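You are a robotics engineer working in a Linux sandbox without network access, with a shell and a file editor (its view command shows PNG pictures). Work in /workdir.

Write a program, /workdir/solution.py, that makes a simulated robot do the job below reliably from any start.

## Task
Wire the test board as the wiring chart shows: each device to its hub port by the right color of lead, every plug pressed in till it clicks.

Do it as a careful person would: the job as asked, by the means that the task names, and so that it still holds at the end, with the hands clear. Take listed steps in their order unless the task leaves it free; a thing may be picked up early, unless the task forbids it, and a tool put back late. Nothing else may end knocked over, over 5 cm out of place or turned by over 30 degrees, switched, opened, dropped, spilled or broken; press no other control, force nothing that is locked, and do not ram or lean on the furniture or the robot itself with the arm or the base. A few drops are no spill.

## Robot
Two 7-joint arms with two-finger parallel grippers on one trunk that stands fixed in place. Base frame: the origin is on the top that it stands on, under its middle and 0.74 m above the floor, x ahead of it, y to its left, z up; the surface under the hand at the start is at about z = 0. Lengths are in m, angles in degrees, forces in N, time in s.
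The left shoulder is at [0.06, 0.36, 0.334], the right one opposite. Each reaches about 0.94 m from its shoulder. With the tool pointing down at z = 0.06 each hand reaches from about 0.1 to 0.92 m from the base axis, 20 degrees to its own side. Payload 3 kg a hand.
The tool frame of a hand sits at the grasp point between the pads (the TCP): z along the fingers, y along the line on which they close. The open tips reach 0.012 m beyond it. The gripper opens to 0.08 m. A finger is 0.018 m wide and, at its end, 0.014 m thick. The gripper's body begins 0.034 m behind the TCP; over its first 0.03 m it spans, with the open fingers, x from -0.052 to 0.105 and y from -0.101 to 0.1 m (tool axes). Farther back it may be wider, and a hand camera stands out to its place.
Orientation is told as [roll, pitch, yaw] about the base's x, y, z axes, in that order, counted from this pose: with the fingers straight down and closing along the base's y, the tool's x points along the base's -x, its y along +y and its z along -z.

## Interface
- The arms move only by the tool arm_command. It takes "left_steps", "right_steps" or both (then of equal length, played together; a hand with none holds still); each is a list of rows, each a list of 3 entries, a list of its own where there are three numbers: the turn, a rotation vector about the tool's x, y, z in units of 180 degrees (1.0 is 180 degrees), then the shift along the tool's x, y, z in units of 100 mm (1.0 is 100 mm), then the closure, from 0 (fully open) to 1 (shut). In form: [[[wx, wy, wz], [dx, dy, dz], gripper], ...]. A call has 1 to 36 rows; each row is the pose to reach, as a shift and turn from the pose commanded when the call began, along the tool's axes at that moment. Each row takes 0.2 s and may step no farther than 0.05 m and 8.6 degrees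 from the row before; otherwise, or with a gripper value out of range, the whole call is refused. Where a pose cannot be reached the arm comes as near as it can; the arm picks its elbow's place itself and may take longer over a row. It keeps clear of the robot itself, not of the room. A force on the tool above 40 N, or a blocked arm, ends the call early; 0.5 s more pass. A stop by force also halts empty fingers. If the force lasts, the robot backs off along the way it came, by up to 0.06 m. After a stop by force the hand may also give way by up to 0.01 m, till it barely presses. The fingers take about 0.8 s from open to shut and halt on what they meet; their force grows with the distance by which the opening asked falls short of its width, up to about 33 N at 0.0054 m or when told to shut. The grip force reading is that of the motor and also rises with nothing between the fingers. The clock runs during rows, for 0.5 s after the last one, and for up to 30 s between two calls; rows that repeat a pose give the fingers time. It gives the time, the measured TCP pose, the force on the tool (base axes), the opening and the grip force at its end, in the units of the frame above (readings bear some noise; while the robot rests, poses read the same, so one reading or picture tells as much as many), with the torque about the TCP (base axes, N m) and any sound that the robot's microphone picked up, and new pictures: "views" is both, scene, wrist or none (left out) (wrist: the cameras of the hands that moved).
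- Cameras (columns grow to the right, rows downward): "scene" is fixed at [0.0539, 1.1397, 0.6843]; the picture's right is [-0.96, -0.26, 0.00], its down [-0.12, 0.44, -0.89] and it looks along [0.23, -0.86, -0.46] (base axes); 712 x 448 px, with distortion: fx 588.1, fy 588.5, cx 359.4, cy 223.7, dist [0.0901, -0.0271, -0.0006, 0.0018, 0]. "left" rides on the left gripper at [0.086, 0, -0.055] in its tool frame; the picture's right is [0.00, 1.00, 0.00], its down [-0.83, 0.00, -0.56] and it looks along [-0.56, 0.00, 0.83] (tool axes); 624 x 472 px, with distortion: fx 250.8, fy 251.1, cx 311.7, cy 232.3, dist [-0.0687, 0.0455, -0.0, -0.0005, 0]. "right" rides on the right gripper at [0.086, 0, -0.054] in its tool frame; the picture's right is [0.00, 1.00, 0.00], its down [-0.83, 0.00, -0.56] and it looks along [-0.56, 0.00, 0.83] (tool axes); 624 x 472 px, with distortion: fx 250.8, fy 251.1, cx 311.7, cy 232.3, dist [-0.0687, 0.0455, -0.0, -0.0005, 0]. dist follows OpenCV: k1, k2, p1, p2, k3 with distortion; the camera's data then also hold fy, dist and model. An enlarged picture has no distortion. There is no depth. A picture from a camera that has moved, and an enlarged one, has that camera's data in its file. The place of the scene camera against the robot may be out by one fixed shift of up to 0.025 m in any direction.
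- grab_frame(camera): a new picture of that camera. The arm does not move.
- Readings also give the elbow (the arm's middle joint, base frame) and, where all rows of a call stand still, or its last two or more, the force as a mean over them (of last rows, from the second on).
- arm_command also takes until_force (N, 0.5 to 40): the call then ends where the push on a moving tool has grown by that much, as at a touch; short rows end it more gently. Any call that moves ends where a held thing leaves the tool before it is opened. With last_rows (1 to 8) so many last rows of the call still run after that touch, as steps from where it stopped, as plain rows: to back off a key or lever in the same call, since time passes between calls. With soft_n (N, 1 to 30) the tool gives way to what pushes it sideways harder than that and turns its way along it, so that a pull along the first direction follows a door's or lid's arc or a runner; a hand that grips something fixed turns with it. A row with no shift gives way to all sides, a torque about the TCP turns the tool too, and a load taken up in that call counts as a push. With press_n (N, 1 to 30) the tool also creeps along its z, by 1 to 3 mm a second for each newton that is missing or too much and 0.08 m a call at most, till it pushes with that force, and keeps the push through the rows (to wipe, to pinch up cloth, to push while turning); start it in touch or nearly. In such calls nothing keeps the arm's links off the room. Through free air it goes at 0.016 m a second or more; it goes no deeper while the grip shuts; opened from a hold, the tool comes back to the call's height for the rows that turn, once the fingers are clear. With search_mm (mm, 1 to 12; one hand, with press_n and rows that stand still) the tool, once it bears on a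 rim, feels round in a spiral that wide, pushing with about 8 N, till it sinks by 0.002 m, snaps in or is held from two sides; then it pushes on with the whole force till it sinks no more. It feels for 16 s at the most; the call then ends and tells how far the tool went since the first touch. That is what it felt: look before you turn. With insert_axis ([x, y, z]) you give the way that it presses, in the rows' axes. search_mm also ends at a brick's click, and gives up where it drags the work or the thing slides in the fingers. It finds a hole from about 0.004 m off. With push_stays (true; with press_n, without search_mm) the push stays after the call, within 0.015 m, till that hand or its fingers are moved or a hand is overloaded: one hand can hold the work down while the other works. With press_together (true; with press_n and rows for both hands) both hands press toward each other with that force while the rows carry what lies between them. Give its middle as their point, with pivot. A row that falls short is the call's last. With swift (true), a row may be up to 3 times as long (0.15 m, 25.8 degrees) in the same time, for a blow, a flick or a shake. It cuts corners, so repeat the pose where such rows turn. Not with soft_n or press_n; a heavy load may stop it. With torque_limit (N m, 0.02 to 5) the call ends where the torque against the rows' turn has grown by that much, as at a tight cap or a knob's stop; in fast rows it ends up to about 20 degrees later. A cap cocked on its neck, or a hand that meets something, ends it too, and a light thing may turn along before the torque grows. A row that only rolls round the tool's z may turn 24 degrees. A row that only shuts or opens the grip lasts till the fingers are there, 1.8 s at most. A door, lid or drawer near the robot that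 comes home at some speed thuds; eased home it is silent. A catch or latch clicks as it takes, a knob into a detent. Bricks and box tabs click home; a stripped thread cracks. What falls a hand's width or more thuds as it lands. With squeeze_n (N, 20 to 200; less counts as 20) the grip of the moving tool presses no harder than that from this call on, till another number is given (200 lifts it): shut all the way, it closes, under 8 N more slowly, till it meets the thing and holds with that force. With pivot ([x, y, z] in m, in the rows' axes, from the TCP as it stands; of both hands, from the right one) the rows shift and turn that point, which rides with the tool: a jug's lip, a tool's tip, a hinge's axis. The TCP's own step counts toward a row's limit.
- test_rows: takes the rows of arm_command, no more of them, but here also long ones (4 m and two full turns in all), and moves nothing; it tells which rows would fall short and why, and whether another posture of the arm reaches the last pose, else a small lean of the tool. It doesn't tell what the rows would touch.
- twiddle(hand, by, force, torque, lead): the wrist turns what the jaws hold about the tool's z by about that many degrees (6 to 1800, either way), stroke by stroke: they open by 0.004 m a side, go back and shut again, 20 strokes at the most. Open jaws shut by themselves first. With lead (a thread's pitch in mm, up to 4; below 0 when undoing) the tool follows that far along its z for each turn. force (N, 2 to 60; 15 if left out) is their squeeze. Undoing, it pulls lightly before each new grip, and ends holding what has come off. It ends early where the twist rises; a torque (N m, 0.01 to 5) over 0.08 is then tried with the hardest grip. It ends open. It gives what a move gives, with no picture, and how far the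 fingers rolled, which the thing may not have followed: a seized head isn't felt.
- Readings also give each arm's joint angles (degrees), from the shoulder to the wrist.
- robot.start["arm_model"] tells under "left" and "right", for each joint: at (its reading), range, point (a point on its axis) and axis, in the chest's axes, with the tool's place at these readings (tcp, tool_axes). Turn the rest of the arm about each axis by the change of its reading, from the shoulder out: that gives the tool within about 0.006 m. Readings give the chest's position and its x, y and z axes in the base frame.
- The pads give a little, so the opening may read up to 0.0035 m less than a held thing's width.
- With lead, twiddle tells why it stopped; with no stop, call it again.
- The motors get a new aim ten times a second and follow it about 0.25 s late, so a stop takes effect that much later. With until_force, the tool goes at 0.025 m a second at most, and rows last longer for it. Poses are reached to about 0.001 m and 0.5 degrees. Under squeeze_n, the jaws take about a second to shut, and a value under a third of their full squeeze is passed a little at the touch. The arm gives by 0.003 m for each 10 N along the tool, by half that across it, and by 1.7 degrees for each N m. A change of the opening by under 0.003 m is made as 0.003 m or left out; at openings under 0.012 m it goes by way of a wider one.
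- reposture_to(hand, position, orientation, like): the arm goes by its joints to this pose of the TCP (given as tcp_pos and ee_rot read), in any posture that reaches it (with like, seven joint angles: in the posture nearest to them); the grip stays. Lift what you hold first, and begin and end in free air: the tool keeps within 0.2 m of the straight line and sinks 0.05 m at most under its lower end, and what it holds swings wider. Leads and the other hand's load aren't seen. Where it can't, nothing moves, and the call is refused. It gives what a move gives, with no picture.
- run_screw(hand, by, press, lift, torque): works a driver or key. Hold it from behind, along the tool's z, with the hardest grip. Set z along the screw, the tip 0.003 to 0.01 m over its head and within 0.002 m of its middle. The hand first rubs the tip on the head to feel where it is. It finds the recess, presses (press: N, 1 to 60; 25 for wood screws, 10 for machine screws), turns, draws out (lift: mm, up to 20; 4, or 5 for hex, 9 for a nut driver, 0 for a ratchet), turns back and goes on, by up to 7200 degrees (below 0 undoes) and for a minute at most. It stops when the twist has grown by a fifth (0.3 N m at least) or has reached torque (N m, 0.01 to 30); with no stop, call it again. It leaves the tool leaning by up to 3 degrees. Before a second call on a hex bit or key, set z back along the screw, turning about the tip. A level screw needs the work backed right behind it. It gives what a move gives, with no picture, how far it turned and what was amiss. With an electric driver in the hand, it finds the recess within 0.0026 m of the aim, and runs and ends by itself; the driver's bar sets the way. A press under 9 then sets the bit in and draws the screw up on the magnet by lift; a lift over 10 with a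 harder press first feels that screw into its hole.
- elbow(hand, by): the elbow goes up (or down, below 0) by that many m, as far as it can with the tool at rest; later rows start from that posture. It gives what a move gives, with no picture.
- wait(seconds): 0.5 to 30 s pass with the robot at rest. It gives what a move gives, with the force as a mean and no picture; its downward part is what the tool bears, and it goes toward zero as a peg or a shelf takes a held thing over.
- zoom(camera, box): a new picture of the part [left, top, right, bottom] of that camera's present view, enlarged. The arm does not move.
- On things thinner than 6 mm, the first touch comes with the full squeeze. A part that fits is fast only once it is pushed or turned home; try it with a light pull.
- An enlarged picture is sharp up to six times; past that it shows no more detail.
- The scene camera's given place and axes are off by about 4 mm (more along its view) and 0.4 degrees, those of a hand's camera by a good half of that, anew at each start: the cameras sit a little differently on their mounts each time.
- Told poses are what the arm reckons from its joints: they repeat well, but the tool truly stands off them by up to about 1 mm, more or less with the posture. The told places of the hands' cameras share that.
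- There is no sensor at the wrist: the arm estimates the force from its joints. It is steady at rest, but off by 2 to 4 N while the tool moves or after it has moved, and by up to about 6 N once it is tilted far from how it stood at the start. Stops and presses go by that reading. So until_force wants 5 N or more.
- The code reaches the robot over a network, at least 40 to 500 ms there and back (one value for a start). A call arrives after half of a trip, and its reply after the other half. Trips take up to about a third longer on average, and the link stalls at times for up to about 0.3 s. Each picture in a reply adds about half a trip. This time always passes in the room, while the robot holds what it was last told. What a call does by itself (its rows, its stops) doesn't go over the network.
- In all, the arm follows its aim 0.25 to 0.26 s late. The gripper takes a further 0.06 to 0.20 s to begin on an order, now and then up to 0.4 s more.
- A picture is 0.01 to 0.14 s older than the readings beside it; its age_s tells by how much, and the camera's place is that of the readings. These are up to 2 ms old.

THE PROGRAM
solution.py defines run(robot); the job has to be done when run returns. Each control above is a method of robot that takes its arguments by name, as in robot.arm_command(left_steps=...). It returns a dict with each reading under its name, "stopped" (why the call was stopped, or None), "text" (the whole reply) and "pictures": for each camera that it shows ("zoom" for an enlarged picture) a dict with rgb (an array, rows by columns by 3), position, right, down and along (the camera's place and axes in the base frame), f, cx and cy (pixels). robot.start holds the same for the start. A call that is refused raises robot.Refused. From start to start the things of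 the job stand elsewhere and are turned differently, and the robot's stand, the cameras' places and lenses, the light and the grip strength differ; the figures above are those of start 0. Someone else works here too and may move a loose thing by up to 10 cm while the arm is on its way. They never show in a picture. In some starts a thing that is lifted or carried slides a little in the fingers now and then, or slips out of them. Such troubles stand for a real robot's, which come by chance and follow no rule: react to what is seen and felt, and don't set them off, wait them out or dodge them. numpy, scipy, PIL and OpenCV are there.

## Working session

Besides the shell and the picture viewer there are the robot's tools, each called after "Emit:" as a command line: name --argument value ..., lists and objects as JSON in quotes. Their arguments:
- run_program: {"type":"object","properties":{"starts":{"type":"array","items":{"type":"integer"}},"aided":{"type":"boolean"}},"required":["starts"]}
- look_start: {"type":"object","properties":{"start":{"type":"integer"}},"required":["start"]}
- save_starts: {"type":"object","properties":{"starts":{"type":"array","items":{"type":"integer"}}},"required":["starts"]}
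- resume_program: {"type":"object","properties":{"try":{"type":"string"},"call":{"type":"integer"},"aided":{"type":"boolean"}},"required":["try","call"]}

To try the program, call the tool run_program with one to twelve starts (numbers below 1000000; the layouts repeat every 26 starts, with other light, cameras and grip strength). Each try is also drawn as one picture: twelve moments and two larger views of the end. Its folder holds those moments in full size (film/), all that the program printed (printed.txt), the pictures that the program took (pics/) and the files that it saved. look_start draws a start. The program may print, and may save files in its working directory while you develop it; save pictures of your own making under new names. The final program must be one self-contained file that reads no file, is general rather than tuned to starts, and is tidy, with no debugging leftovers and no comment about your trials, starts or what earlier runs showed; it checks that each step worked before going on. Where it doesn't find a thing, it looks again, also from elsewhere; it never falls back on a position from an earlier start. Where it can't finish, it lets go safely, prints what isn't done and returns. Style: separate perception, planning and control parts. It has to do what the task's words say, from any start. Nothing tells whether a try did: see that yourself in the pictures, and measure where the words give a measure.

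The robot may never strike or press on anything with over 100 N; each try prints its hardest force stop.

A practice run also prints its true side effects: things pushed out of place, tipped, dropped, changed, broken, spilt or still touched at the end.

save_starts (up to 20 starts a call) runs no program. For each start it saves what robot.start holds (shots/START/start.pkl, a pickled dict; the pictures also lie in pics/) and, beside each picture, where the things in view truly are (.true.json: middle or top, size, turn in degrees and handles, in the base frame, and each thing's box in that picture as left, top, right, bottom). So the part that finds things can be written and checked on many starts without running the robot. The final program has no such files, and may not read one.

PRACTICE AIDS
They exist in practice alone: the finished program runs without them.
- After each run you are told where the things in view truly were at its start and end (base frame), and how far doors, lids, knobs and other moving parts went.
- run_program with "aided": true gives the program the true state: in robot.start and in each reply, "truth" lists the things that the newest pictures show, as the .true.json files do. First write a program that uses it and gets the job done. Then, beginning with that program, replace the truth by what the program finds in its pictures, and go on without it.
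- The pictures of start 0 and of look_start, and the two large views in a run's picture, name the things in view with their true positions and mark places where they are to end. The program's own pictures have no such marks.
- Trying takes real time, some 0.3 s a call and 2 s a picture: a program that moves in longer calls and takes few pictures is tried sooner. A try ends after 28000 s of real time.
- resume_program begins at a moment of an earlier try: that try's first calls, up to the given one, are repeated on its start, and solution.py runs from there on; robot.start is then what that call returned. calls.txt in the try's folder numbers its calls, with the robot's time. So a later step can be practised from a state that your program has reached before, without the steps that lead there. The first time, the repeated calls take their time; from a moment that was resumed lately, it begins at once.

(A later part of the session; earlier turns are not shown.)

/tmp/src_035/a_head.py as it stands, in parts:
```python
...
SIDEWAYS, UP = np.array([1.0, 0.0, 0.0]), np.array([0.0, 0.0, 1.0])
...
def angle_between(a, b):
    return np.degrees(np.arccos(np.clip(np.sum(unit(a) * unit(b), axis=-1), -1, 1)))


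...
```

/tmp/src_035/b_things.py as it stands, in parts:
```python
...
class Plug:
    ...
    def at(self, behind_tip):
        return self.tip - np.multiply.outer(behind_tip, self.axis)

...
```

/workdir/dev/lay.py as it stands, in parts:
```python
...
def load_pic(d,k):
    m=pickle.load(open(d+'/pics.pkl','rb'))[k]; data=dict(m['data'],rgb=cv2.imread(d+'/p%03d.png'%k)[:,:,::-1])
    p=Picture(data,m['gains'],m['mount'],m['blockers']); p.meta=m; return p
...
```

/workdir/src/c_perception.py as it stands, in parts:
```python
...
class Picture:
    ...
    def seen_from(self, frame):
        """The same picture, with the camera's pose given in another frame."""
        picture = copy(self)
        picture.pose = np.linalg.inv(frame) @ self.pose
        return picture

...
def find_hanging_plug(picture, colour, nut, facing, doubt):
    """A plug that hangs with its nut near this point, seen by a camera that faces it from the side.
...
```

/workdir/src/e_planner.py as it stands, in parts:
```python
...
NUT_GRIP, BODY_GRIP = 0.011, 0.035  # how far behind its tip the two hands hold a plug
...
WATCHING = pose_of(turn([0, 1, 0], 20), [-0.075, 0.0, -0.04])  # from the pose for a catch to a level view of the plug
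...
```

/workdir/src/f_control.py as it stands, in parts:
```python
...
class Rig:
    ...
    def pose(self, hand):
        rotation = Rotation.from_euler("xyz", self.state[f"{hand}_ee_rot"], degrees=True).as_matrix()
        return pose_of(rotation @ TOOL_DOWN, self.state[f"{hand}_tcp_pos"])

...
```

```bash
cd /workdir && sed -n 400,800p src/f_control.py
```

```text
        del self.bench.seated[hole]
        self.bench.forget(colour)
        self.rig.pops = max(self.rig.pops - 1, 0)
        self.measure_held(hand, trusted=True)

    def lift(self, hand):
        """Raise a lead that has no end in a socket till it hangs free."""
        load, pose = self.load(hand), self.rig.pose(hand)
        if load.hanging and load.hanging_nut(pose)[2] < 0.07:
            lifts = self.planner.lifts(hand, self.rig.joints(hand), load)
            if not lifts:
                raise Trouble(f"there is no room to lift the {self.wire.colour} lead")
            self.travel(hand, lifts[0].joints, Load(load.plug))

    def hand_over(self, giver):
        """Pass a plug to the other hand: from a grip on its nut to one from behind, or the other way round."""
        taker, by_nut = OTHER[giver], is_held_by_nut(self.held[giver])
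        self.escort = None
        self.rig.set_fingers(taker, WIDE)
        self.park(taker)
        self.lift(giver)
        if by_nut:
            pairs = self.planner.handovers(giver, self.rig.joints(giver), self.load(giver))
        else:
            pairs = self.planner.hand_backs(giver, self.rig.joints(taker), self.load(giver))
        if not pairs:
            raise Trouble(f"the hands cannot meet with the {self.wire.colour} plug")
        giving, taking = pairs[0]
        self.travel(giver, giving.joints)
        self.travel(taker, taking.ready)
        self.measure_held(giver, self.look(taker))
        is_ready, pose_to_take = (is_held_by_nut, taking_pose) if by_nut else (has_free_nut, nut_pose)
        plug = self.held[giver].placed(self.rig.pose(giver))
        pose = pose_to_take(plug, self.rig.pose(giver))
        if not is_ready(self.held[giver]) or angle_between(pose[:3, 2], taking.pose[:3, 2]) > 15:
            raise Trouble(f"the {self.wire.colour} plug has slid in the {giver} hand")
        self.move_straight(taker, backed_off(pose, 0.045))
        self.move_straight(taker, pose, stride=0.01, until_force=10)
        self.grip(taker, plug, BODY_GRIP if by_nut else NUT_GRIP)
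        self.let_go(giver, WIDE, 0.08)
        self.measure_held(taker, self.look(giver))

    def watch_hanging(self, hand, pose, calming, doubt=0.025):
        """Where a plug hangs, from looks at it till it has all but ceased to swing; None if it is not seen."""
        plugs = []
        self.rig.wait(calming)
        for count, pause in enumerate((0.5, 0.9, 0.6, 1.2, 0.75, 1.05, 0.5, 0.9, 0.6, 1.2)):
            plug = find_hanging_plug(self.look(hand, pause), self.wire.colour, pose[:3, 3], pose[:3, 2], doubt)
            self.check_grips()
            if plug is not None:
                dev_plug(self, "hanging", self.wire.colour, plug, pose)  # DEV
                plugs = plugs[-2:] + [plug]
            if count == 3 and not plugs:
                return None
            if len(plugs) == 3 and np.ptp([seen.middle @ pose[:3, :3] for seen in plugs], axis=0) @ [0, 0.4, 1] < 0.011:
                break
        return Plug(np.mean([seen.tip for seen in plugs], axis=0), unit(sum(seen.axis for seen in plugs)))

    def present(self, escort):
        """Let a lead hang before the catching hand, and tell where its lower plug is.

        A kink in the cable may hold that plug tilted.  The lead is then turned till it leans sideways,
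        so that the closing fingers set it straight.
        """
        hand, holder, pose = escort.catching.hand, escort.end.hand, escort.catching.pose
        twirls, sightings = {**self.planner.twirls(escort), 0: escort.path[0]}, {}
        for yaw in (yaw for yaw in (0, 50, -50, 100, -100) if yaw in twirls and len(sightings) < 2):
            self.travel(holder, twirls[yaw])
            plug = self.watch_hanging(hand, pose, 12)
            if plug is not None and yaw == 0 and angle_between(plug.axis, -UP) < 12:
                return plug
            if plug is not None:
                sightings[yaw] = plug
        if not sightings:
            return None
        yaw = sideways_twirl(sightings, twirls, pose)
        dev_note("twirl", yaw, min(twirls), max(twirls))  # DEV
        self.travel(holder, twirls[yaw])
        return self.watch_hanging(hand, pose, 12)

    def catch(self, escort):
        """Hold the lead out, and take its hanging plug by the nut with the other hand."""
        hand, holder, pose = escort.catching.hand, escort.end.hand, escort.catching.pose
        self.rig.set_fingers(hand, OPEN)
        self.park(hand)
        self.lift(holder)
        self.travel(holder, escort.path[0])
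        self.travel(hand, escort.catching.ready)
        self.escort = escort
        for attempt in range(3):
            plug = self.watch_hanging(hand, pose, 8, 0.004) if attempt else self.present(escort)
            if plug is None:
                raise Trouble(f"the hanging {self.wire.colour} plug is not to be seen")
            pose = pose_of(pose[:3, :3], plug.at(NUT_GRIP) + 0.001 * pose[:3, 2])
            self.move_straight(hand, pose, stride=0.015)
            self.rig.set_fingers(hand, 0.0)
            if abs(self.rig.gap(hand) - 2 * PLUG_RADIUS) < 0.002:
                self.held[hand] = between_pads(plug.seen_from(backed_off(pose, 0.003)), NUT_GRIP)
                return
            self.rig.set_fingers(hand, OPEN)
            self.move_straight(hand, pose @ WATCHING)
        raise Trouble(f"the {hand} hand cannot catch the hanging {self.wire.colour} plug")

    def swap(self, escort):
        """Leave a hanging lead to the other hand, which takes it by the nut of its lower plug."""
        hand, away = escort.end.hand, unit(flat(escort.end.pose[:3, 3] - escort.catching.pose[:3, 3]))
        self.catch(escort)
        self.follow(hand, [*escort.path[1:], escort.end.joints])
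        self.held.pop(hand)
        self.rig.set_fingers(hand, OPEN)
        self.move_straight(hand, shifted(self.rig.pose(hand), 0.05 * (UP + away)))

    def lay_down(self, hand):
        """Put what a hand holds on a free part of the bench, the hanging end first."""
        self.park(OTHER[hand])
        self.lift(hand)
        load = self.load(hand)
        above, laying = self.planner.laying(hand, load)
        if laying is None:
            raise Trouble(f"there is no room to lay the {self.wire.colour} plug down")
        self.bench.attempts.append(laying)
        self.travel(hand, above)
        self.travel(hand, laying.ready, replace(load, hanging=False))
        self.move_straight(hand, laying.pose, 0.02, stride=0.01, until_force=9)
        self.let_go(hand, OPEN, 0.03)
        self.bench.attempts.pop()
        self.move_straight(hand, self.planner.arms[hand].tool(laying.ready), 0.02)

    def drag(self, pinching, end):
        """Draw a lead by its cable into the open, where its plugs can be picked up."""
        hand, colour, spot = pinching.hand, self.wire.colour, place(pinching.pose, 0.012 * UP)
        self.wire.drags += 1
        self.park(OTHER[hand])
        self.rig.set_fingers(hand, WIDE)
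        self.travel(hand, pinching.ready)
        note_leads(self.bench, self.look(hand), spot, 0.16)
        if not np.any(np.linalg.norm(self.bench.cables[colour] - spot, axis=1) < 0.012):
            raise Trouble(f"the {colour} cable is no longer where it was")
        self.bench.loose[colour] = []
        self.move_straight(hand, shifted(pinching.pose, DRAG_HEIGHT * UP))
        self.move_straight(hand, pinching.pose, stride=0.0015, until_force=6)
        self.rig.set_fingers(hand, 0.0)
        if self.rig.gap(hand) < 0.001:
            raise Trouble(f"the {hand} hand missed the {colour} cable")
        self.move_straight(hand, shifted(pinching.pose, DRAG_HEIGHT * UP), 0.02)
        self.move_straight(hand, end, 0.02, stride=0.012)
        self.let_go(hand, WIDE, PICK_STANDOFF)

    def aim(self, hand, hole, side):
        """Bring the pin right over the hole.  Returns the tool's pose for the seated plug, and a picture."""
        seat = self.seat(hand, hole)
        for _ in range(3):
            before = self.held[hand]
            self.move_straight(hand, shifted(pose_for(before, seat, side), (PIN_LENGTH + 0.022) * UP), until_force=15)
            picture = self.measure_held(hand, trusted=True)
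            if not is_held_upright(self.held[hand]):
                raise Trouble(f"the {self.wire.colour} plug has slid in the {hand} hand")
            if np.linalg.norm(self.held[hand].tip - before.tip) < 0.004:
                break
        return pose_for(self.held[hand], seat, side), picture

    def clear_hole(self, hand, hole, seat, cable):
        """Push a cable off a socket with the pin of the held plug."""
        sweep = self.planner.sweep(hand, self.rig.joints(hand), hole, seat, self.held[hand], cable)
        dev_note("sweep", sweep)  # DEV
        if sweep is None:
            return
        start, end = (shifted(seat, shift + PIN_LENGTH * UP) for shift in sweep)
        self.move_straight(hand, shifted(start, 0.022 * UP))
        self.rig.line(hand, shifted(start, -0.003 * UP), stride=0.003, until_force=5)
        level = np.clip(self.rig.pose(hand)[2, 3] - start[2, 3], -0.0005, 0.001) + 0.0012
        dev_note("level", self.rig.pose(hand)[2, 3] - start[2, 3])  # DEV
        self.rig.line(hand, shifted(start, level * UP))
        self.rig.line(hand, shifted(end, level * UP), stride=0.003, until_force=10)
        self.move_straight(hand, shifted(seat, (PIN_LENGTH + 0.005) * UP))

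    def press_in(self, hand, seat):
        """Feel for the hole and press the plug home.  Tells whether it clicked."""
        def offset():
            return self.rig.pose(hand)[:3, 3] - seat[:3, 3]

        self.move_straight(hand, shifted(seat, (PIN_LENGTH + 0.005) * UP), until_force=15)
        self.rig.line(hand, shifted(seat, -0.002 * UP), stride=0.003, until_force=6)
        dev_note("touch", offset()[2])  # DEV
        if not self.rig.heard_click() and offset()[2] > 0.008:
            self.rig.stay(hand, 3, press_n=15, search_mm=5, insert_axis=(-seat[2, :3]).tolist())
            dev_note("searched", offset()[2], offset() @ seat[:3, :3])  # DEV
        if self.rig.heard_click() or offset()[2] > 0.008:
            return self.rig.heard_click()
        # A pin that found the hole from far off leans between the pads: going back sets it upright.
        side = unit(flat(seat[:3, 0]))
        back = (np.clip(offset() @ side, -0.001, 0.001) - offset() @ side) * side
        pressing = back - np.outer(np.linspace(0, offset()[2] + 0.006, 5), UP)
        rocking = np.outer([0.003, 0.003, -0.003, -0.003, 0.0], side) - 0.0015 * UP
        for shifts in (pressing, rocking, rocking):
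            self.rig.push(hand, shifts)
            dev_note("pressed", offset()[2], self.rig.state[hand + "_force"], self.rig.state.get("heard"))  # DEV
            if self.rig.heard_click() or self.rig.state["stopped"]:
                break
        return self.rig.heard_click()

    def insert(self, insertion, hole):
        hand = insertion.hand
        self.bench.attempts.append(insertion)
        for margin in (0.003, 0.014, 0.014):
            seat, picture = self.aim(hand, hole, insertion.pose[:3, 0])
            cable = cable_at_hole(picture, self.bench, hole, self.wire.colour, self.held[hand].placed(self.rig.pose(hand)))
            dev_note("cable", len(cable), np.linalg.norm(cable, axis=1).min() if len(cable) else None)  # DEV
            if np.sum(np.linalg.norm(cable, axis=1) < PLUG_RADIUS + margin) > 5:
                self.clear_hole(hand, hole, seat, cable)
            if self.press_in(hand, seat):
                self.bench.seated[hole] = self.wire.colour
                self.let_go(hand, NARROW, 0.1)
                return
            self.move_straight(hand, shifted(self.rig.pose(hand), HOLE_STANDOFF * UP), 0.02)
        raise Trouble(f"the {self.wire.colour} plug does not click in")

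    def plug_in(self, hand, hole, plan):
        """Put an upright plug into its hole, by an escort or by a plain insertion."""
        if isinstance(plan, Escort):
            self.catch(plan)
            self.follow(hand, plan.path[1:])
            self.insert(plan.end, hole)
        else:
            self.park(OTHER[hand])
            self.travel(hand, plan.ready)
            self.insert(plan, hole)

    # ---- the whole job ---------------------------------------------------------------

    def wiring(self, hand, wire, held=UPRIGHT):
        return self.planner.wiring(hand, self.open_holes(wire), self.seated_hole(wire), held)

    def picks(self, wire):
        """The ways to pick a loose plug up: what it costs to get the lead wired from there, and the arguments."""
        wiring = {hand: self.wiring(hand, wire)[0] for hand in HANDS}
        onward = {hand: min(wiring[OTHER[hand]], SWAP_COST + wiring[hand]) for hand in HANDS}
        for hand, plug, any_way in product(HANDS, self.bench.loose[wire.colour], (False, True)):
            cost = SWAP_COST + onward[OTHER[hand]] if any_way else onward[hand]
            if (hole := self.seated_hole(wire)) is not None:  # a cable that has to turn back may snag on a finger
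                cost += 10 * (angle_between(plug.axis, flat(self.bench.board.holes[hole] - plug.middle)) < 70)
            for grasp in self.planner.grasps(hand, plug, any_way)[:1] if cost < np.inf else []:
                yield cost + grasp.cost, (grasp, plug, any_way)

    def unpluggings(self, wire, hole):
        """The same for taking a lead up by its seated plug."""
        toward = next((plug.middle for plug in self.bench.loose[wire.colour]), None)
        for hand in HANDS:
            cost = UNPLUG_COST + self.planner.wiring(hand, self.bench.board.holes_of(wire))[0]
            for grasp in self.planner.insertions(hand, hole, toward, standoff=PICK_STANDOFF)[:1] if cost < np.inf else []:
                yield cost + grasp.cost, (grasp, hole)

    def ways_to_fetch(self, wire):
        """The ways to get hold of a lead, or to make that easier: cost, action and arguments."""
        ways = [(cost, self.pick, arguments) for cost, arguments in self.picks(wire)]
        hole, dragging = self.seated_hole(wire), DRAG_COST + 3 * wire.drags
        if hole is not None:
            ways += [(cost, self.unplug, arguments) for cost, arguments in self.unpluggings(wire, hole)]
        elif wire.drags < MOST_DRAGS and all(way[0] > dragging for way in ways):
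            ways += [(dragging, self.drag, arguments) for arguments in self.planner.drags(wire.colour)[:1]]
        return ways

    def fetch(self):
        """Get hold of the lead that is cheapest to go on with.  One that is begun, or in the way, comes first."""
        self.wire, wires = None, self.wires_to_do()
        lost = [wire.colour for wire in wires if self.missing(wire.colour)]
        if lost:
            self.find_leads(lost)
        options = []
        for wire in wires:
            is_begun = self.seated_hole(wire) is not None
            on_board = any(self.bench.height_under(plug.middle) > 0.02 for plug in self.bench.loose[wire.colour])
            rank = 2 * self.bench.holes_at_risk(wire, wires) - 20 * is_begun - 10 * on_board
            options += [(rank + cost, wire, action, arguments) for cost, action, arguments in self.ways_to_fetch(wire)]
        dev_note("fetch", ['%.1f %s %s %s %s' % (s[0], s[1].colour, s[3][0].hand, s[3][0].pose[:2, 3].round(3), s[3][2] if len(s[3]) > 2 else s[2].__name__) for s in sorted(options, key=lambda s: s[0])[:4]])  # DEV
        if not options:
            raise Trouble("no plug can be picked up")
        _, self.wire, action, arguments = min(options, key=lambda option: option[0])
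        action(*arguments)

    def advance(self):
        """Take the next step, going by what the hands hold."""
        dev_step(self)  # DEV
        if not self.held:
            return self.fetch()
        (hand, held), = self.held.items()
        if self.failures < 2 and is_held_upright(held):
            _, hole, plan = self.wiring(hand, self.wire, held)
            if plan is not None:
                return self.plug_in(hand, hole, plan)
        if self.failures < 2 and is_held_by_nut(held):
            cost = self.wiring(OTHER[hand], self.wire)[0]
            if cost < np.inf and cost <= SWAP_COST + self.wiring(hand, self.wire)[0]:
                return self.hand_over(hand)
        if self.failures < 3 and self.load(hand).hanging and (escort := self.planner.swap(hand, held)):
            return self.swap(escort)
        if self.failures < 4 and has_free_nut(held):
            return self.hand_over(hand)
        return self.lay_down(hand)

    def retrace(self, hand):
        """Go back up the way of an escort, so that the lead is straight before its lower plug is let go."""
        if self.escort is not None and self.escort.end.hand == hand:
            heights = self.planner.arms[hand].tool(self.escort.path)[:, 2, 3]
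            self.follow(hand, self.escort.path[heights > self.rig.pose(hand)[2, 3]][::-1])

    def recover(self):
        """After a step that went wrong, get the hands clear, with one of them at most holding a plug."""
        self.held = {hand: plug for hand, plug in self.held.items() if self.rig.holds(hand)}
        for hand in self.held:
            pose = self.rig.pose(hand)
            if pose[2, 3] < 0.1:
                self.rig.line(hand, shifted(pose, (0.13 - pose[2, 3]) * UP))
        if len(self.held) == 2:
            holder, catcher = self.held
            with suppress(Trouble):
                self.retrace(holder)
            self.held.pop(catcher, None)
        for hand in HANDS:
            if hand not in self.held:
                if self.rig.closure[hand] == 1:
                    self.rig.set_fingers(hand, NARROW if self.rig.pose(hand)[2, 3] < 0.1 else WIDE)
                pose = self.planner.retreat(hand, self.rig.joints(hand), self.rig.joints(OTHER[hand]))
                if pose is not None:
                    self.rig.line(hand, pose)

    def clear_hands(self):
        """Put down what is held, and take both hands out of the way as far as that goes."""
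        for hand in list(self.held):
            with suppress(*SETBACKS):
                self.lay_down(hand)
        self.held, self.failures = {}, 0
        with suppress(*SETBACKS):
            self.recover()
        for hand in sorted(HANDS, key=lambda hand: -self.rig.pose(hand)[2, 3]):
            with suppress(*SETBACKS):
                self.park(hand)

    def try_step(self):
        try:
            self.advance()
            self.failures = 0
        except SETBACKS as trouble:
            print("Setback:", trouble)
            dev_setback(trouble)  # DEV
            self.failures += 1
            with suppress(*SETBACKS):
                self.recover()
        for wire in self.wires_at_issue():
            wire.effort += 1 + self.failures
            if self.failures:
                self.bench.loose[wire.colour] = []
        if self.wire is not None and self.wire.effort >= MOST_EFFORT:
            self.clear_hands()

    def wire_up(self):
        while self.wires_to_do():
            self.try_step()
            if self.rig.pops or not self.wires_to_do():
                self.inspect()

    def report(self):
        if not self.wires:
            print("Not done: none of the leads is wired.")
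        for wire in self.wires:
            verdict = "Not done" if self.open_holes(wire) else "Done"
            print(f"{verdict}: {wire.colour} lead from device {wire.device + 1} to port {wire.port + 1}.")


def run(robot):
    job = Job(robot)
    try:
        dev_main(job)  # DEV
        job.survey()
        job.wire_up()
    except SETBACKS as trouble:
        print("Stopped:", trouble)
        dev_setback(trouble)  # DEV
    job.clear_hands()
    job.report()
    dev_end(job)  # DEV
```

```bash
cd /workdir && cat dev/build.py dev/hooks.py dev/main_full.py dev/main_x.py dev/lay.py dev/summ.py /tmp/u1.py; ls runs/034_start100 | head -30; nproc
```

```text
import sys, glob
src = ''.join(open(f).read() for f in sorted(glob.glob('/workdir/src/[a-z]_*.py')))
mode = sys.argv[1]
if mode == 'final':
    src = ''.join(l for l in src.splitlines(True) if not l.rstrip().endswith('# DEV'))
else:
    src += open('/workdir/dev/hooks.py').read() + open(f'/workdir/dev/main_{mode}.py').read()
compile(src, 'solution.py', 'exec')
open('/workdir/solution.py', 'w').write(src)
print(len(src.splitlines()), 'lines')


import pickle, time as _time, os, json
np.set_printoptions(precision=4, suppress=True, linewidth=200)
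DEV = dict(n=0, pics=[], truth=[], t0=_time.process_time(), log=open('log.txt', 'w'), job=None)
def dev_log(*a):
    print(*a, file=DEV['log'], flush=True)
def dev_note(*a):
    dev_log('   ', *[round(x, 4) if isinstance(x, float) else x for x in a])
def dev_call(rig, control, arguments):
    DEV['n'] += 1
    s = rig.state
    if 'truth' in s and s.get('pictures'):
        t = s['truth']; DEV['truth'] = t['things'] if isinstance(t, dict) else t
    if control in ('wait', 'grab_frame', 'zoom') or 'views' in arguments: return
    h = arguments.get('hand') or ('left' if 'left_steps' in arguments else 'right')
    extra = [l for l in s['text'].split('\n') if l.strip() and not l.startswith(('left_', 'right_', 'chest', 'time', 'left joints', 'right joints'))]
    opts = {k: v for k, v in arguments.items() if k in ('until_force', 'press_n', 'search_mm')}
    dev_log(DEV['n'], 't%.0f' % s['time'], control[:3], h[0], s[h + '_tcp_pos'], [round(v) for v in s[h + '_joint angles']], 'F', s[h + '_force'], 'gap', s[h + '_finger_gap'], opts or '', str(s['stopped'] or '')[:60], ' '.join(extra)[:120])
def dev_picture(job, hand, blockers, data):
    k = len(DEV['pics'])
    cv2.imwrite('p%03d.png' % k, data['rgb'][:, :, ::-1])
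    DEV['pics'].append(dict(data={a: b for a, b in data.items() if a != 'rgb'}, hand=hand, gains=job.gains[hand], mount=job.mounts[hand], pose=job.rig.pose(hand), blockers=blockers, truth=DEV['truth'], call=DEV['n']))
    dev_log('    pic', k, hand, 'call', DEV['n'])
def dev_plug(job, tag, colour, plug, pose=None):
    txt = ''
    ts = [t for t in DEV['truth'] if t['name'] == colour + ' plug']
    if ts:
        t = min(ts, key=lambda t: np.linalg.norm(t['centre'] - plug.at(0.0265)))
        txt = 'err %s tilt %s/%.1f' % (((plug.at(0.0265) - t['centre']) * 1000).round(1), t.get('tilt'), angle_between(plug.axis, -UP))
    p = plug if pose is None else plug.seen_from(pose)
    dev_log('   ', tag, colour, 'm%.2f' % plug.match, 'tip', (p.tip * 1000).round(1), 'axis', p.axis.round(3), txt)
def dev_dump(job, name):
    b = job.bench
    pickle.dump(dict(board=(b.board.pose[:3, 3], b.board.yaw), chart=b.chart.pose, bins=b.bins, seated=dict(b.seated), cables=dict(b.cables),
        loose={c: [(p.tip, p.axis, p.match) for p in v] for c, v in b.loose.items()}, wires=[(w.colour, w.device, w.port) for w in job.wires],
        gains=job.gains, mounts=job.mounts, boards={h: (x.pose[:3, 3], x.yaw) for h, x in job.boards.items()}, closure=dict(job.rig.closure), held={h: (p.tip, p.axis) for h, p in job.held.items()}, wire=job.wire and job.wire.colour, failures=job.failures,
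        start={k: v for k, v in DEV['start'].items() if k != 'pictures'}), open(name, 'wb'))
def dev_end(job):
    pickle.dump(DEV['pics'], open('pics.pkl', 'wb'))
    try: dev_dump(job, 'bench.pkl')
    except Exception as e: dev_log('no dump', e)
    print('calls', DEV['n'], 'pics', len(DEV['pics']), 'cpu %.0f' % (_time.process_time() - DEV['t0']), 'seated', len(job.bench.seated))
def dev_load(job, path):
    D = pickle.load(open(path, 'rb')); b = job.bench
    DEV['start'] = D['start']
    b.board = Board(*D['board']); b.chart = Chart(0, 0, 0); b.chart.pose = D['chart']; b.bins = D['bins']; b.seated = D['seated']; b.cables = D['cables']
    b.loose = {c: [Plug(*p) for p in v] for c, v in D['loose'].items()}
    job.wires = [Wire(*w) for w in D['wires']]; job.gains = D['gains']; job.mounts = D['mounts']; job.boards = {h: Board(*v) for h, v in D['boards'].items()}
    job.rig.closure = D['closure']; job.held = {h: Plug(*p) for h, p in D.get('held', {}).items()}
    job.wire = next((w for w in job.wires if w.colour == D.get('wire')), None); job.failures = D.get('failures', 0)
def dev_step(job):
    dev_dump(job, 'step%03d.pkl' % DEV['n']); pickle.dump(DEV['pics'], open('pics.pkl', 'wb'))
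    dev_log('STEP call', DEV['n'], 't%.0f' % job.rig.state['time'], job.wire and job.wire.colour, {h: ((p.tip * 1000).round(1), p.axis.round(2)) for h, p in job.held.items()}, job.bench.seated)
def dev_setback(trouble):
    import traceback
    dev_note('SETBACK', trouble)
    if not isinstance(trouble, Trouble): dev_log(traceback.format_exc())
_run = run
def run(robot):
    if 'arm_model' not in robot.start:
        robot.start = {**pickle.load(open('/workdir/shots/0/start.pkl', 'rb')), **robot.start}
    _run(robot)
def dev_main(job):
    DEV['start'] = job.rig.robot.start
def dev_main(job):
    DEV['start'] = job.rig.robot.start
    job.survey()
    dice = np.random.default_rng(int(abs(job.bench.board.middle[0] * 1e6)) % 1000)
    advance = job.advance; done = set(); chosen = list(dice.permutation(list(LEAD_HUES))[:3])
    def tricky():
        if len(job.held) == 1 and job.wire.colour not in done and job.wire.colour in chosen:
            (hand, held), = job.held.items()
            if not job.load(hand).hanging and (is_held_upright(held) or dice.random() < 0.6):
                done.add(job.wire.colour)
                dev_step(job)
                if len(done) == 2:
                    dev_note('FORCED lay down')
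                    return job.lay_down(hand)
                dev_note('FORCED drop')
                job.rig.set_fingers(hand, WIDE)   # as if it slipped out
                job.check_grips()
        return advance()
    job.advance = tricky
    job.wire_up()
    for hole in (int(dice.choice([0, 1, 3, 4, 5])), int(dice.integers(6, 11))):
        if hole not in job.bench.seated: continue
        colour = job.bench.seated[hole]
        mate = [h for h in job.bench.seated if job.bench.seated[h] == colour and h != hole]
        if not mate: continue
        gs = sorted((g for hand in HANDS for g in job.planner.insertions(hand, hole, job.bench.cable_exit(mate[0]), standoff=PICK_STANDOFF)[:1]), key=lambda g: g.cost)
        if not gs: continue
        g = gs[0]; hand = g.hand; dev_note('FORCED pull', hole, colour)
        try:
            pose = pose_for(UPRIGHT, job.seat(hand, hole), g.pose[:3, 0])
            job.park(OTHER[hand]); job.rig.set_fingers(hand, NARROW); job.travel(hand, g.ready)
            job.move_straight(hand, backed_off(pose, 0.06)); job.move_straight(hand, pose, stride=0.005, until_force=9)
            job.rig.set_fingers(hand, 0.0)
            job.move_straight(hand, shifted(pose, [0.008, 0.0, 0.025]), 0.02, stride=0.005)
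            job.let_go(hand, NARROW, 0.08)
        except Trouble as t:
            dev_setback(t); job.recover()
        job.inspect()
        job.wire_up()
    raise Trouble('end')
import sys,pickle,json,time,glob
exec(''.join(open(f).read() for f in sorted(glob.glob('/workdir/src/[a-e]_*.py'))))
np.set_printoptions(precision=3,suppress=True,linewidth=170)
def layout(i):
    s=pickle.load(open(f'/workdir/shots/{i}/start.pkl','rb'))
    T=[]
    for c in ('scene','left','right'):
        for t in json.load(open(f'/workdir/shots/{i}/pics/000_{c}.true.json'))['things']:
            if not any(u['name']==t['name'] and u.get('centre')==t.get('centre') for u in T): T.append(t)
    return s,T
def rundir(prefix): return sorted(glob.glob('/workdir/runs/'+prefix+'*'),key=lambda d:(d[:17],len(d)))[-1] if prefix!='last' else sorted(glob.glob('/workdir/runs/*'))[-1]
def load_pic(d,k):
    m=pickle.load(open(d+'/pics.pkl','rb'))[k]; data=dict(m['data'],rgb=cv2.imread(d+'/p%03d.png'%k)[:,:,::-1])
    p=Picture(data,m['gains'],m['mount'],m['blockers']); p.meta=m; return p
def load_bench(d,name='bench.pkl'):
    D=pickle.load(open(d+'/'+name,'rb')); b=Bench(); b.board=Board(*D['board']); b.chart=Chart(0,0,0); b.chart.pose=D['chart']; b.bins=D['bins']; b.seated=D['seated']; b.cables=D['cables']
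    b.loose={c:[Plug(*p) for p in v] for c,v in D['loose'].items()}
    return b,D
import sys,glob,re
for d in sorted(glob.glob('/workdir/runs/'+sys.argv[1]+'*'),key=lambda d:int(d.split('start')[-1])):
    out=[]; last=''
    for l in open(d+'/log.txt'):
        if l.startswith('STEP'):
            w=l.split(); last='%s@%s'%(w[4],w[2])
        if l.strip().startswith('fetch'): m=re.search(r"\['([^\[]*)\[[^\]]*\] (\d)",l); out.append('|'+(m.group(1).strip()+('*' if m.group(2)=='1' else '') if m else 'none'))
        if 'SETBACK' in l: out.append('!!(%s %s)'%(last,l.split('SETBACK')[1].strip()[:70]))
        if l.strip().startswith('sweep'): out.append('SW' if 'None' not in l else 'noSW')
        if 'heard: snap' in l: out.append('ok')
        if re.search(r'heard: (?!snap)',l): out.append('['+l.split('heard:')[1][:25].strip()+']')
    print(d.split('/')[-1],' '.join(out))
import pickle,glob,time,re
src=''.join(l for l in ''.join(open(f).read() for f in sorted(glob.glob('/workdir/src/[a-z]_*.py'))).splitlines(True))
import os; os.chdir('/tmp')
exec(src); exec(open('/workdir/dev/hooks.py').read())
class R: pass
def job_at(path):
    D=pickle.load(open(path,'rb')); r=R(); r.start=D['start']; j=Job(r); dev_load(j,path); return j
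bench.pkl
calls.txt
film
film.png
log.txt
p000.png
p001.png
p002.png
p003.png
p004.png
p005.png
p006.png
p007.png
p008.png
p009.png
p010.png
p011.png
p012.png
p013.png
p014.png
p015.png
p016.png
p017.png
p018.png
p019.png
p020.png
p021.png
p022.png
p023.png
p024.png
2
```

```bash
cd /workdir && cat > /tmp/r1.py <<'EOF'
exec(open('/workdir/dev/lay.py').read())
import re
rows=[]
for d in sorted(glob.glob('/workdir/runs/034_*'))[:12]:
    L=open(d+'/log.txt').read().split('\n')
    last=None; seen=set(); step=0
    for i,l in enumerate(L):
        if l.startswith('STEP'): step+=1
        m=re.match(r'\s+pic (\d+)',l)
        if m: last=int(m.group(1))
        m=re.match(r'\s+hanging (\w+) m([\d.]+) tip \[(.*?)\] axis \[(.*?)\]',l)
        if m and step not in seen:
            seen.add(step)
            p=load_pic(d,last); pose=p.meta['pose']@np.linalg.inv(WATCHING)
            t=time.time()
            plug=find_hanging_plug(p,m.group(1),pose[:3,3],pose[:3,2],0.025)
            old=np.array(m.group(3).split(),float); oa=np.array(m.group(4).split(),float)
            if plug is None: print(d[-12:],last,'NONE'); continue
            q=plug.seen_from(pose)
            dn=(q.at(NUT_GRIP)*1000-(old-NUT_GRIP*1000*oa))
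            print(d[-8:],last,m.group(1),'m %.2f/%s'%(plug.match,m.group(2)),'dnut',dn.round(1),'lean new %.0f old %.0f'%(angle_between(plug.axis,-UP),angle_between(oa,[1,0,0])),q.axis.round(2),'t%.1f'%(time.time()-t))
EOF
python3 /tmp/r1.py
```

```text
start100 18 blue m 0.93/0.93 dnut [-0.2 -0.3 -0.1] lean new 4 old 4 [ 1.   -0.07 -0.  ] t1.7
start100 38 yellow m 0.94/0.94 dnut [ 0.3  0.  -0. ] lean new 2 old 2 [ 1.   -0.04 -0.  ] t1.7
start100 59 purple m 0.94/0.94 dnut [0.1 0.1 0.5] lean new 1 old 1 [1.   0.02 0.  ] t1.3
start100 75 red m 0.94/0.94 dnut [-0.4 -0.   0.6] lean new 4 old 4 [ 1.   -0.07 -0.  ] t1.9
start100 91 green m 0.95/0.95 dnut [-0.4 -0.2  0.1] lean new 3 old 3 [ 1.   -0.07 -0.  ] t1.4
start101 18 green m 0.94/0.94 dnut [ 0.1 -0.2 -0.3] lean new 2 old 2 [ 1.   -0.03 -0.  ] t1.4
start101 34 blue m 0.95/0.95 dnut [-0.2  0.2 -0.1] lean new 5 old 4 [ 1.   -0.08 -0.  ] t1.5
start101 51 red m 0.95/0.95 dnut [-0.3 -0.6 -0.2] lean new 1 old 1 [ 1.   -0.02 -0.  ] t1.9
start101 67 purple m 0.94/0.94 dnut [-0.2  0.4 -0.1] lean new 3 old 3 [ 1.    0.05 -0.  ] t1.9
start101 112 yellow m 0.94/0.94 dnut [-0.3 -0.2  0.2] lean new 1 old 1 [ 1.    0.01 -0.  ] t1.5
start102 18 green m 0.96/0.96 dnut [-0.1  0.4  0.2] lean new 1 old 1 [ 1.    0.02 -0.  ] t1.4
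start102 34 purple m 0.96/0.96 dnut [-0.1  0.5  0.3] lean new 1 old 1 [ 1.    0.02 -0.  ] t1.5
start102 50 blue m 0.95/0.94 dnut [-0.1  0.4  0.2] lean new 3 old 3 [ 1.    0.04 -0.  ] t1.5
start102 66 red m 0.95/0.95 dnut [-0.   0.4  0.2] lean new 4 old 4 [ 1.   -0.07 -0.  ] t1.5
start102 85 yellow m 0.94/0.94 dnut [ 0.3  0.2 -0.2] lean new 0 old 0 [ 1.  0. -0.] t1.5
start103 20 purple m 0.95/0.95 dnut [-0.1  0.3 -0.3] lean new 2 old 2 [ 1.    0.03 -0.  ] t1.9
start103 36 green m 0.91/0.91 dnut [-0.3  0.4 -0. ] lean new 2 old 2 [ 1.   -0.03 -0.  ] t1.2
start103 53 red m 0.92/0.93 dnut [ 0.1 -0.2 -0. ] lean new 3 old 3 [ 1.    0.05 -0.  ] t1.4
start103 72 blue m 0.93/0.93 dnut [ 0.3 -0.2 -0. ] lean new 6 old 6 [ 1.   0.1 -0. ] t2.1
start103 86 yellow m 0.95/0.95 dnut [-0.2 -0.4  0.2] lean new 1 old 1 [ 1.   -0.02 -0.  ] t2.4
start103 93 yellow m 0.94/0.94 dnut [ 0.  -0.3  0. ] lean new 10 old 9 [ 0.99  0.16 -0.  ] t1.2
start104 18 green m 0.95/0.95 dnut [ 0.5  0.5 -0.5] lean new 2 old 2 [ 1.   -0.03 -0.  ] t1.4
start104 34 purple m 0.94/0.94 dnut [ 0.2 -0.5 -0. ] lean new 1 old 1 [ 1.    0.01 -0.  ] t1.2
start104 79 blue m 0.94/0.94 dnut [0.1 0.5 0.6] lean new 0 old 0 [ 1.    0.01 -0.  ] t1.5
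start104 95 red m 0.92/0.92 dnut [0.1 0.3 0.4] lean new 3 old 3 [ 1.   -0.05 -0.  ] t1.3
start104 117 yellow m 0.93/0.93 dnut [0.  0.2 0.2] lean new 3 old 3 [ 1.   -0.05 -0.  ] t1.4
start105 18 blue m 0.91/0.91 dnut [-0.2  0.5 -0.1] lean new 15 old 15 [ 0.97 -0.02 -0.26] t1.3
start105 37 purple m 0.94/0.94 dnut [-0.1  0.1 -0.1] lean new 2 old 2 [ 1.    0.04 -0.  ] t1.5
start105 53 yellow m 0.91/0.91 dnut [-0.4  0.3 -0.2] lean new 1 old 1 [ 1.   -0.01 -0.  ] t1.4
start105 73 red m 0.94/0.94 dnut [-0.2 -0.2  0.2] lean new 0 old 0 [ 1.  0. -0.] t1.3
start105 91 green m 0.94/0.94 dnut [0.2 0.7 0.3] lean new 1 old 1 [ 1.   -0.02 -0.  ] t1.4
start106 18 blue m 0.93/0.93 dnut [ 0.3 -0.2  0.1] lean new 4 old 4 [ 1.   -0.06 -0.  ] t1.6
start106 34 purple m 0.95/0.95 dnut [-0.3  0.1  0.1] lean new 1 old 1 [ 1.    0.03 -0.  ] t1.4
start106 50 green m 0.96/0.96 dnut [-0.1 -0.6 -0.1] lean new 1 old 1 [ 1.   -0.02 -0.  ] t1.4
start106 67 yellow m 0.94/0.94 dnut [ 0.1 -0.3  0.1] lean new 3 old 3 [ 1.    0.06 -0.  ] t1.4
start106 83 red m 0.95/0.95 dnut [-0.  -0.  -0.2] lean new 5 old 5 [ 1.   -0.08 -0.  ] t1.5
start107 18 purple m 0.95/0.95 dnut [ 0.  -0.1 -0.2] lean new 1 old 1 [ 1.    0.01 -0.  ] t1.7
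start107 38 green m 0.95/0.95 dnut [ 0.2 -0.5 -0.1] lean new 1 old 1 [ 1.   -0.03 -0.  ] t1.3
start107 54 red m 0.95/0.95 dnut [-0.  -0.1 -0.5] lean new 2 old 2 [ 1.    0.03 -0.  ] t1.3
start107 70 blue m 0.94/0.94 dnut [-0.1 -0.2 -0.7] lean new 2 old 2 [ 1.    0.03 -0.  ] t1.4
start107 85 yellow m 0.94/0.94 dnut [-0.3  0.2 -0.2] lean new 3 old 3 [ 1.    0.05 -0.  ] t2.3
start107 92 yellow m 0.95/0.95 dnut [ 0.2 -0.2  0.6] lean new 4 old 4 [ 1.    0.07 -0.  ] t1.2
start108 18 blue m 0.91/0.91 dnut [-0.5 -0.   0.1] lean new 1 old 0 [ 1.    0.01 -0.  ] t1.6
start108 36 yellow m 0.93/0.93 dnut [ 0.2 -0.1 -0.1] lean new 1 old 1 [ 1.   -0.01 -0.  ] t1.5
start108 52 purple m 0.95/0.95 dnut [-0.   0.2  0.6] lean new 2 old 2 [ 1.   -0.03 -0.  ] t1.4
start108 68 red m 0.94/0.94 dnut [-0.1  0.1 -0.4] lean new 0 old 0 [ 1.    0.01 -0.  ] t1.5
start108 86 green m 0.97/0.97 dnut [0.3 0.2 0. ] lean new 8 old 7 [ 0.99 -0.13 -0.  ] t2.6
start108 94 green m 0.95/0.95 dnut [-0.   0.  -0.1] lean new 9 old 9 [ 0.99 -0.15 -0.  ] t1.2
start109 18 blue m 0.90/0.90 dnut [ 0.3 -0.4  0.6] lean new 2 old 2 [ 1.    0.03 -0.  ] t1.3
start109 36 yellow m 0.89/0.89 dnut [0.  0.4 0.2] lean new 1 old 1 [ 1.    0.02 -0.  ] t1.5
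start109 52 purple m 0.95/0.95 dnut [-0.6 -0.4 -0. ] lean new 4 old 4 [ 1.   -0.07 -0.  ] t1.3
start109 75 red m 0.91/0.91 dnut [-0.1 -0.4  0.4] lean new 2 old 2 [ 1.   -0.04 -0.  ] t1.6
start109 91 green m 0.96/0.96 dnut [0.2 0.  0.1] lean new 4 old 4 [ 1.   -0.06 -0.  ] t1.3
start110 18 green m 0.96/0.96 dnut [ 0.3  0.2 -0.1] lean new 2 old 2 [ 1.   -0.03 -0.  ] t1.4
start110 34 purple m 0.95/0.94 dnut [0.1 0.2 0.4] lean new 0 old 0 [ 1. -0. -0.] t1.5
start110 51 blue m 0.94/0.94 dnut [0.  0.2 0.5] lean new 2 old 2 [ 1.    0.04 -0.  ] t1.6
start110 67 yellow m 0.93/0.93 dnut [-0.3  0.6 -0.2] lean new 4 old 4 [ 1.    0.07 -0.  ] t1.6
start110 89 red m 0.94/0.94 dnut [-0.1  0.1 -0.1] lean new 3 old 3 [ 1.   -0.04 -0.  ] t1.9
start111 18 green m 0.95/0.95 dnut [ 0.1  0.1 -0.1] lean new 3 old 3 [ 1.   -0.05 -0.  ] t1.6
start111 35 blue m 0.94/0.94 dnut [-0.3 -0.   0.2] lean new 1 old 1 [ 1.   -0.02 -0.  ] t1.5
start111 51 purple m 0.95/0.95 dnut [0.2 0.1 0.2] lean new 0 old 0 [ 1. -0. -0.] t1.5
start111 67 yellow m 0.90/0.90 dnut [-0.2 -0.2 -0.2] lean new 1 old 1 [ 1.    0.02 -0.  ] t1.3
start111 84 red m 0.91/0.91 dnut [-0.1  0.5 -0.2] lean new 1 old 1 [ 1.    0.01 -0.  ] t1.5
```

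```bash
cd /workdir && cp -r src /tmp/src_037 && python3 dev/build.py full
```

```text
2298 lines
```

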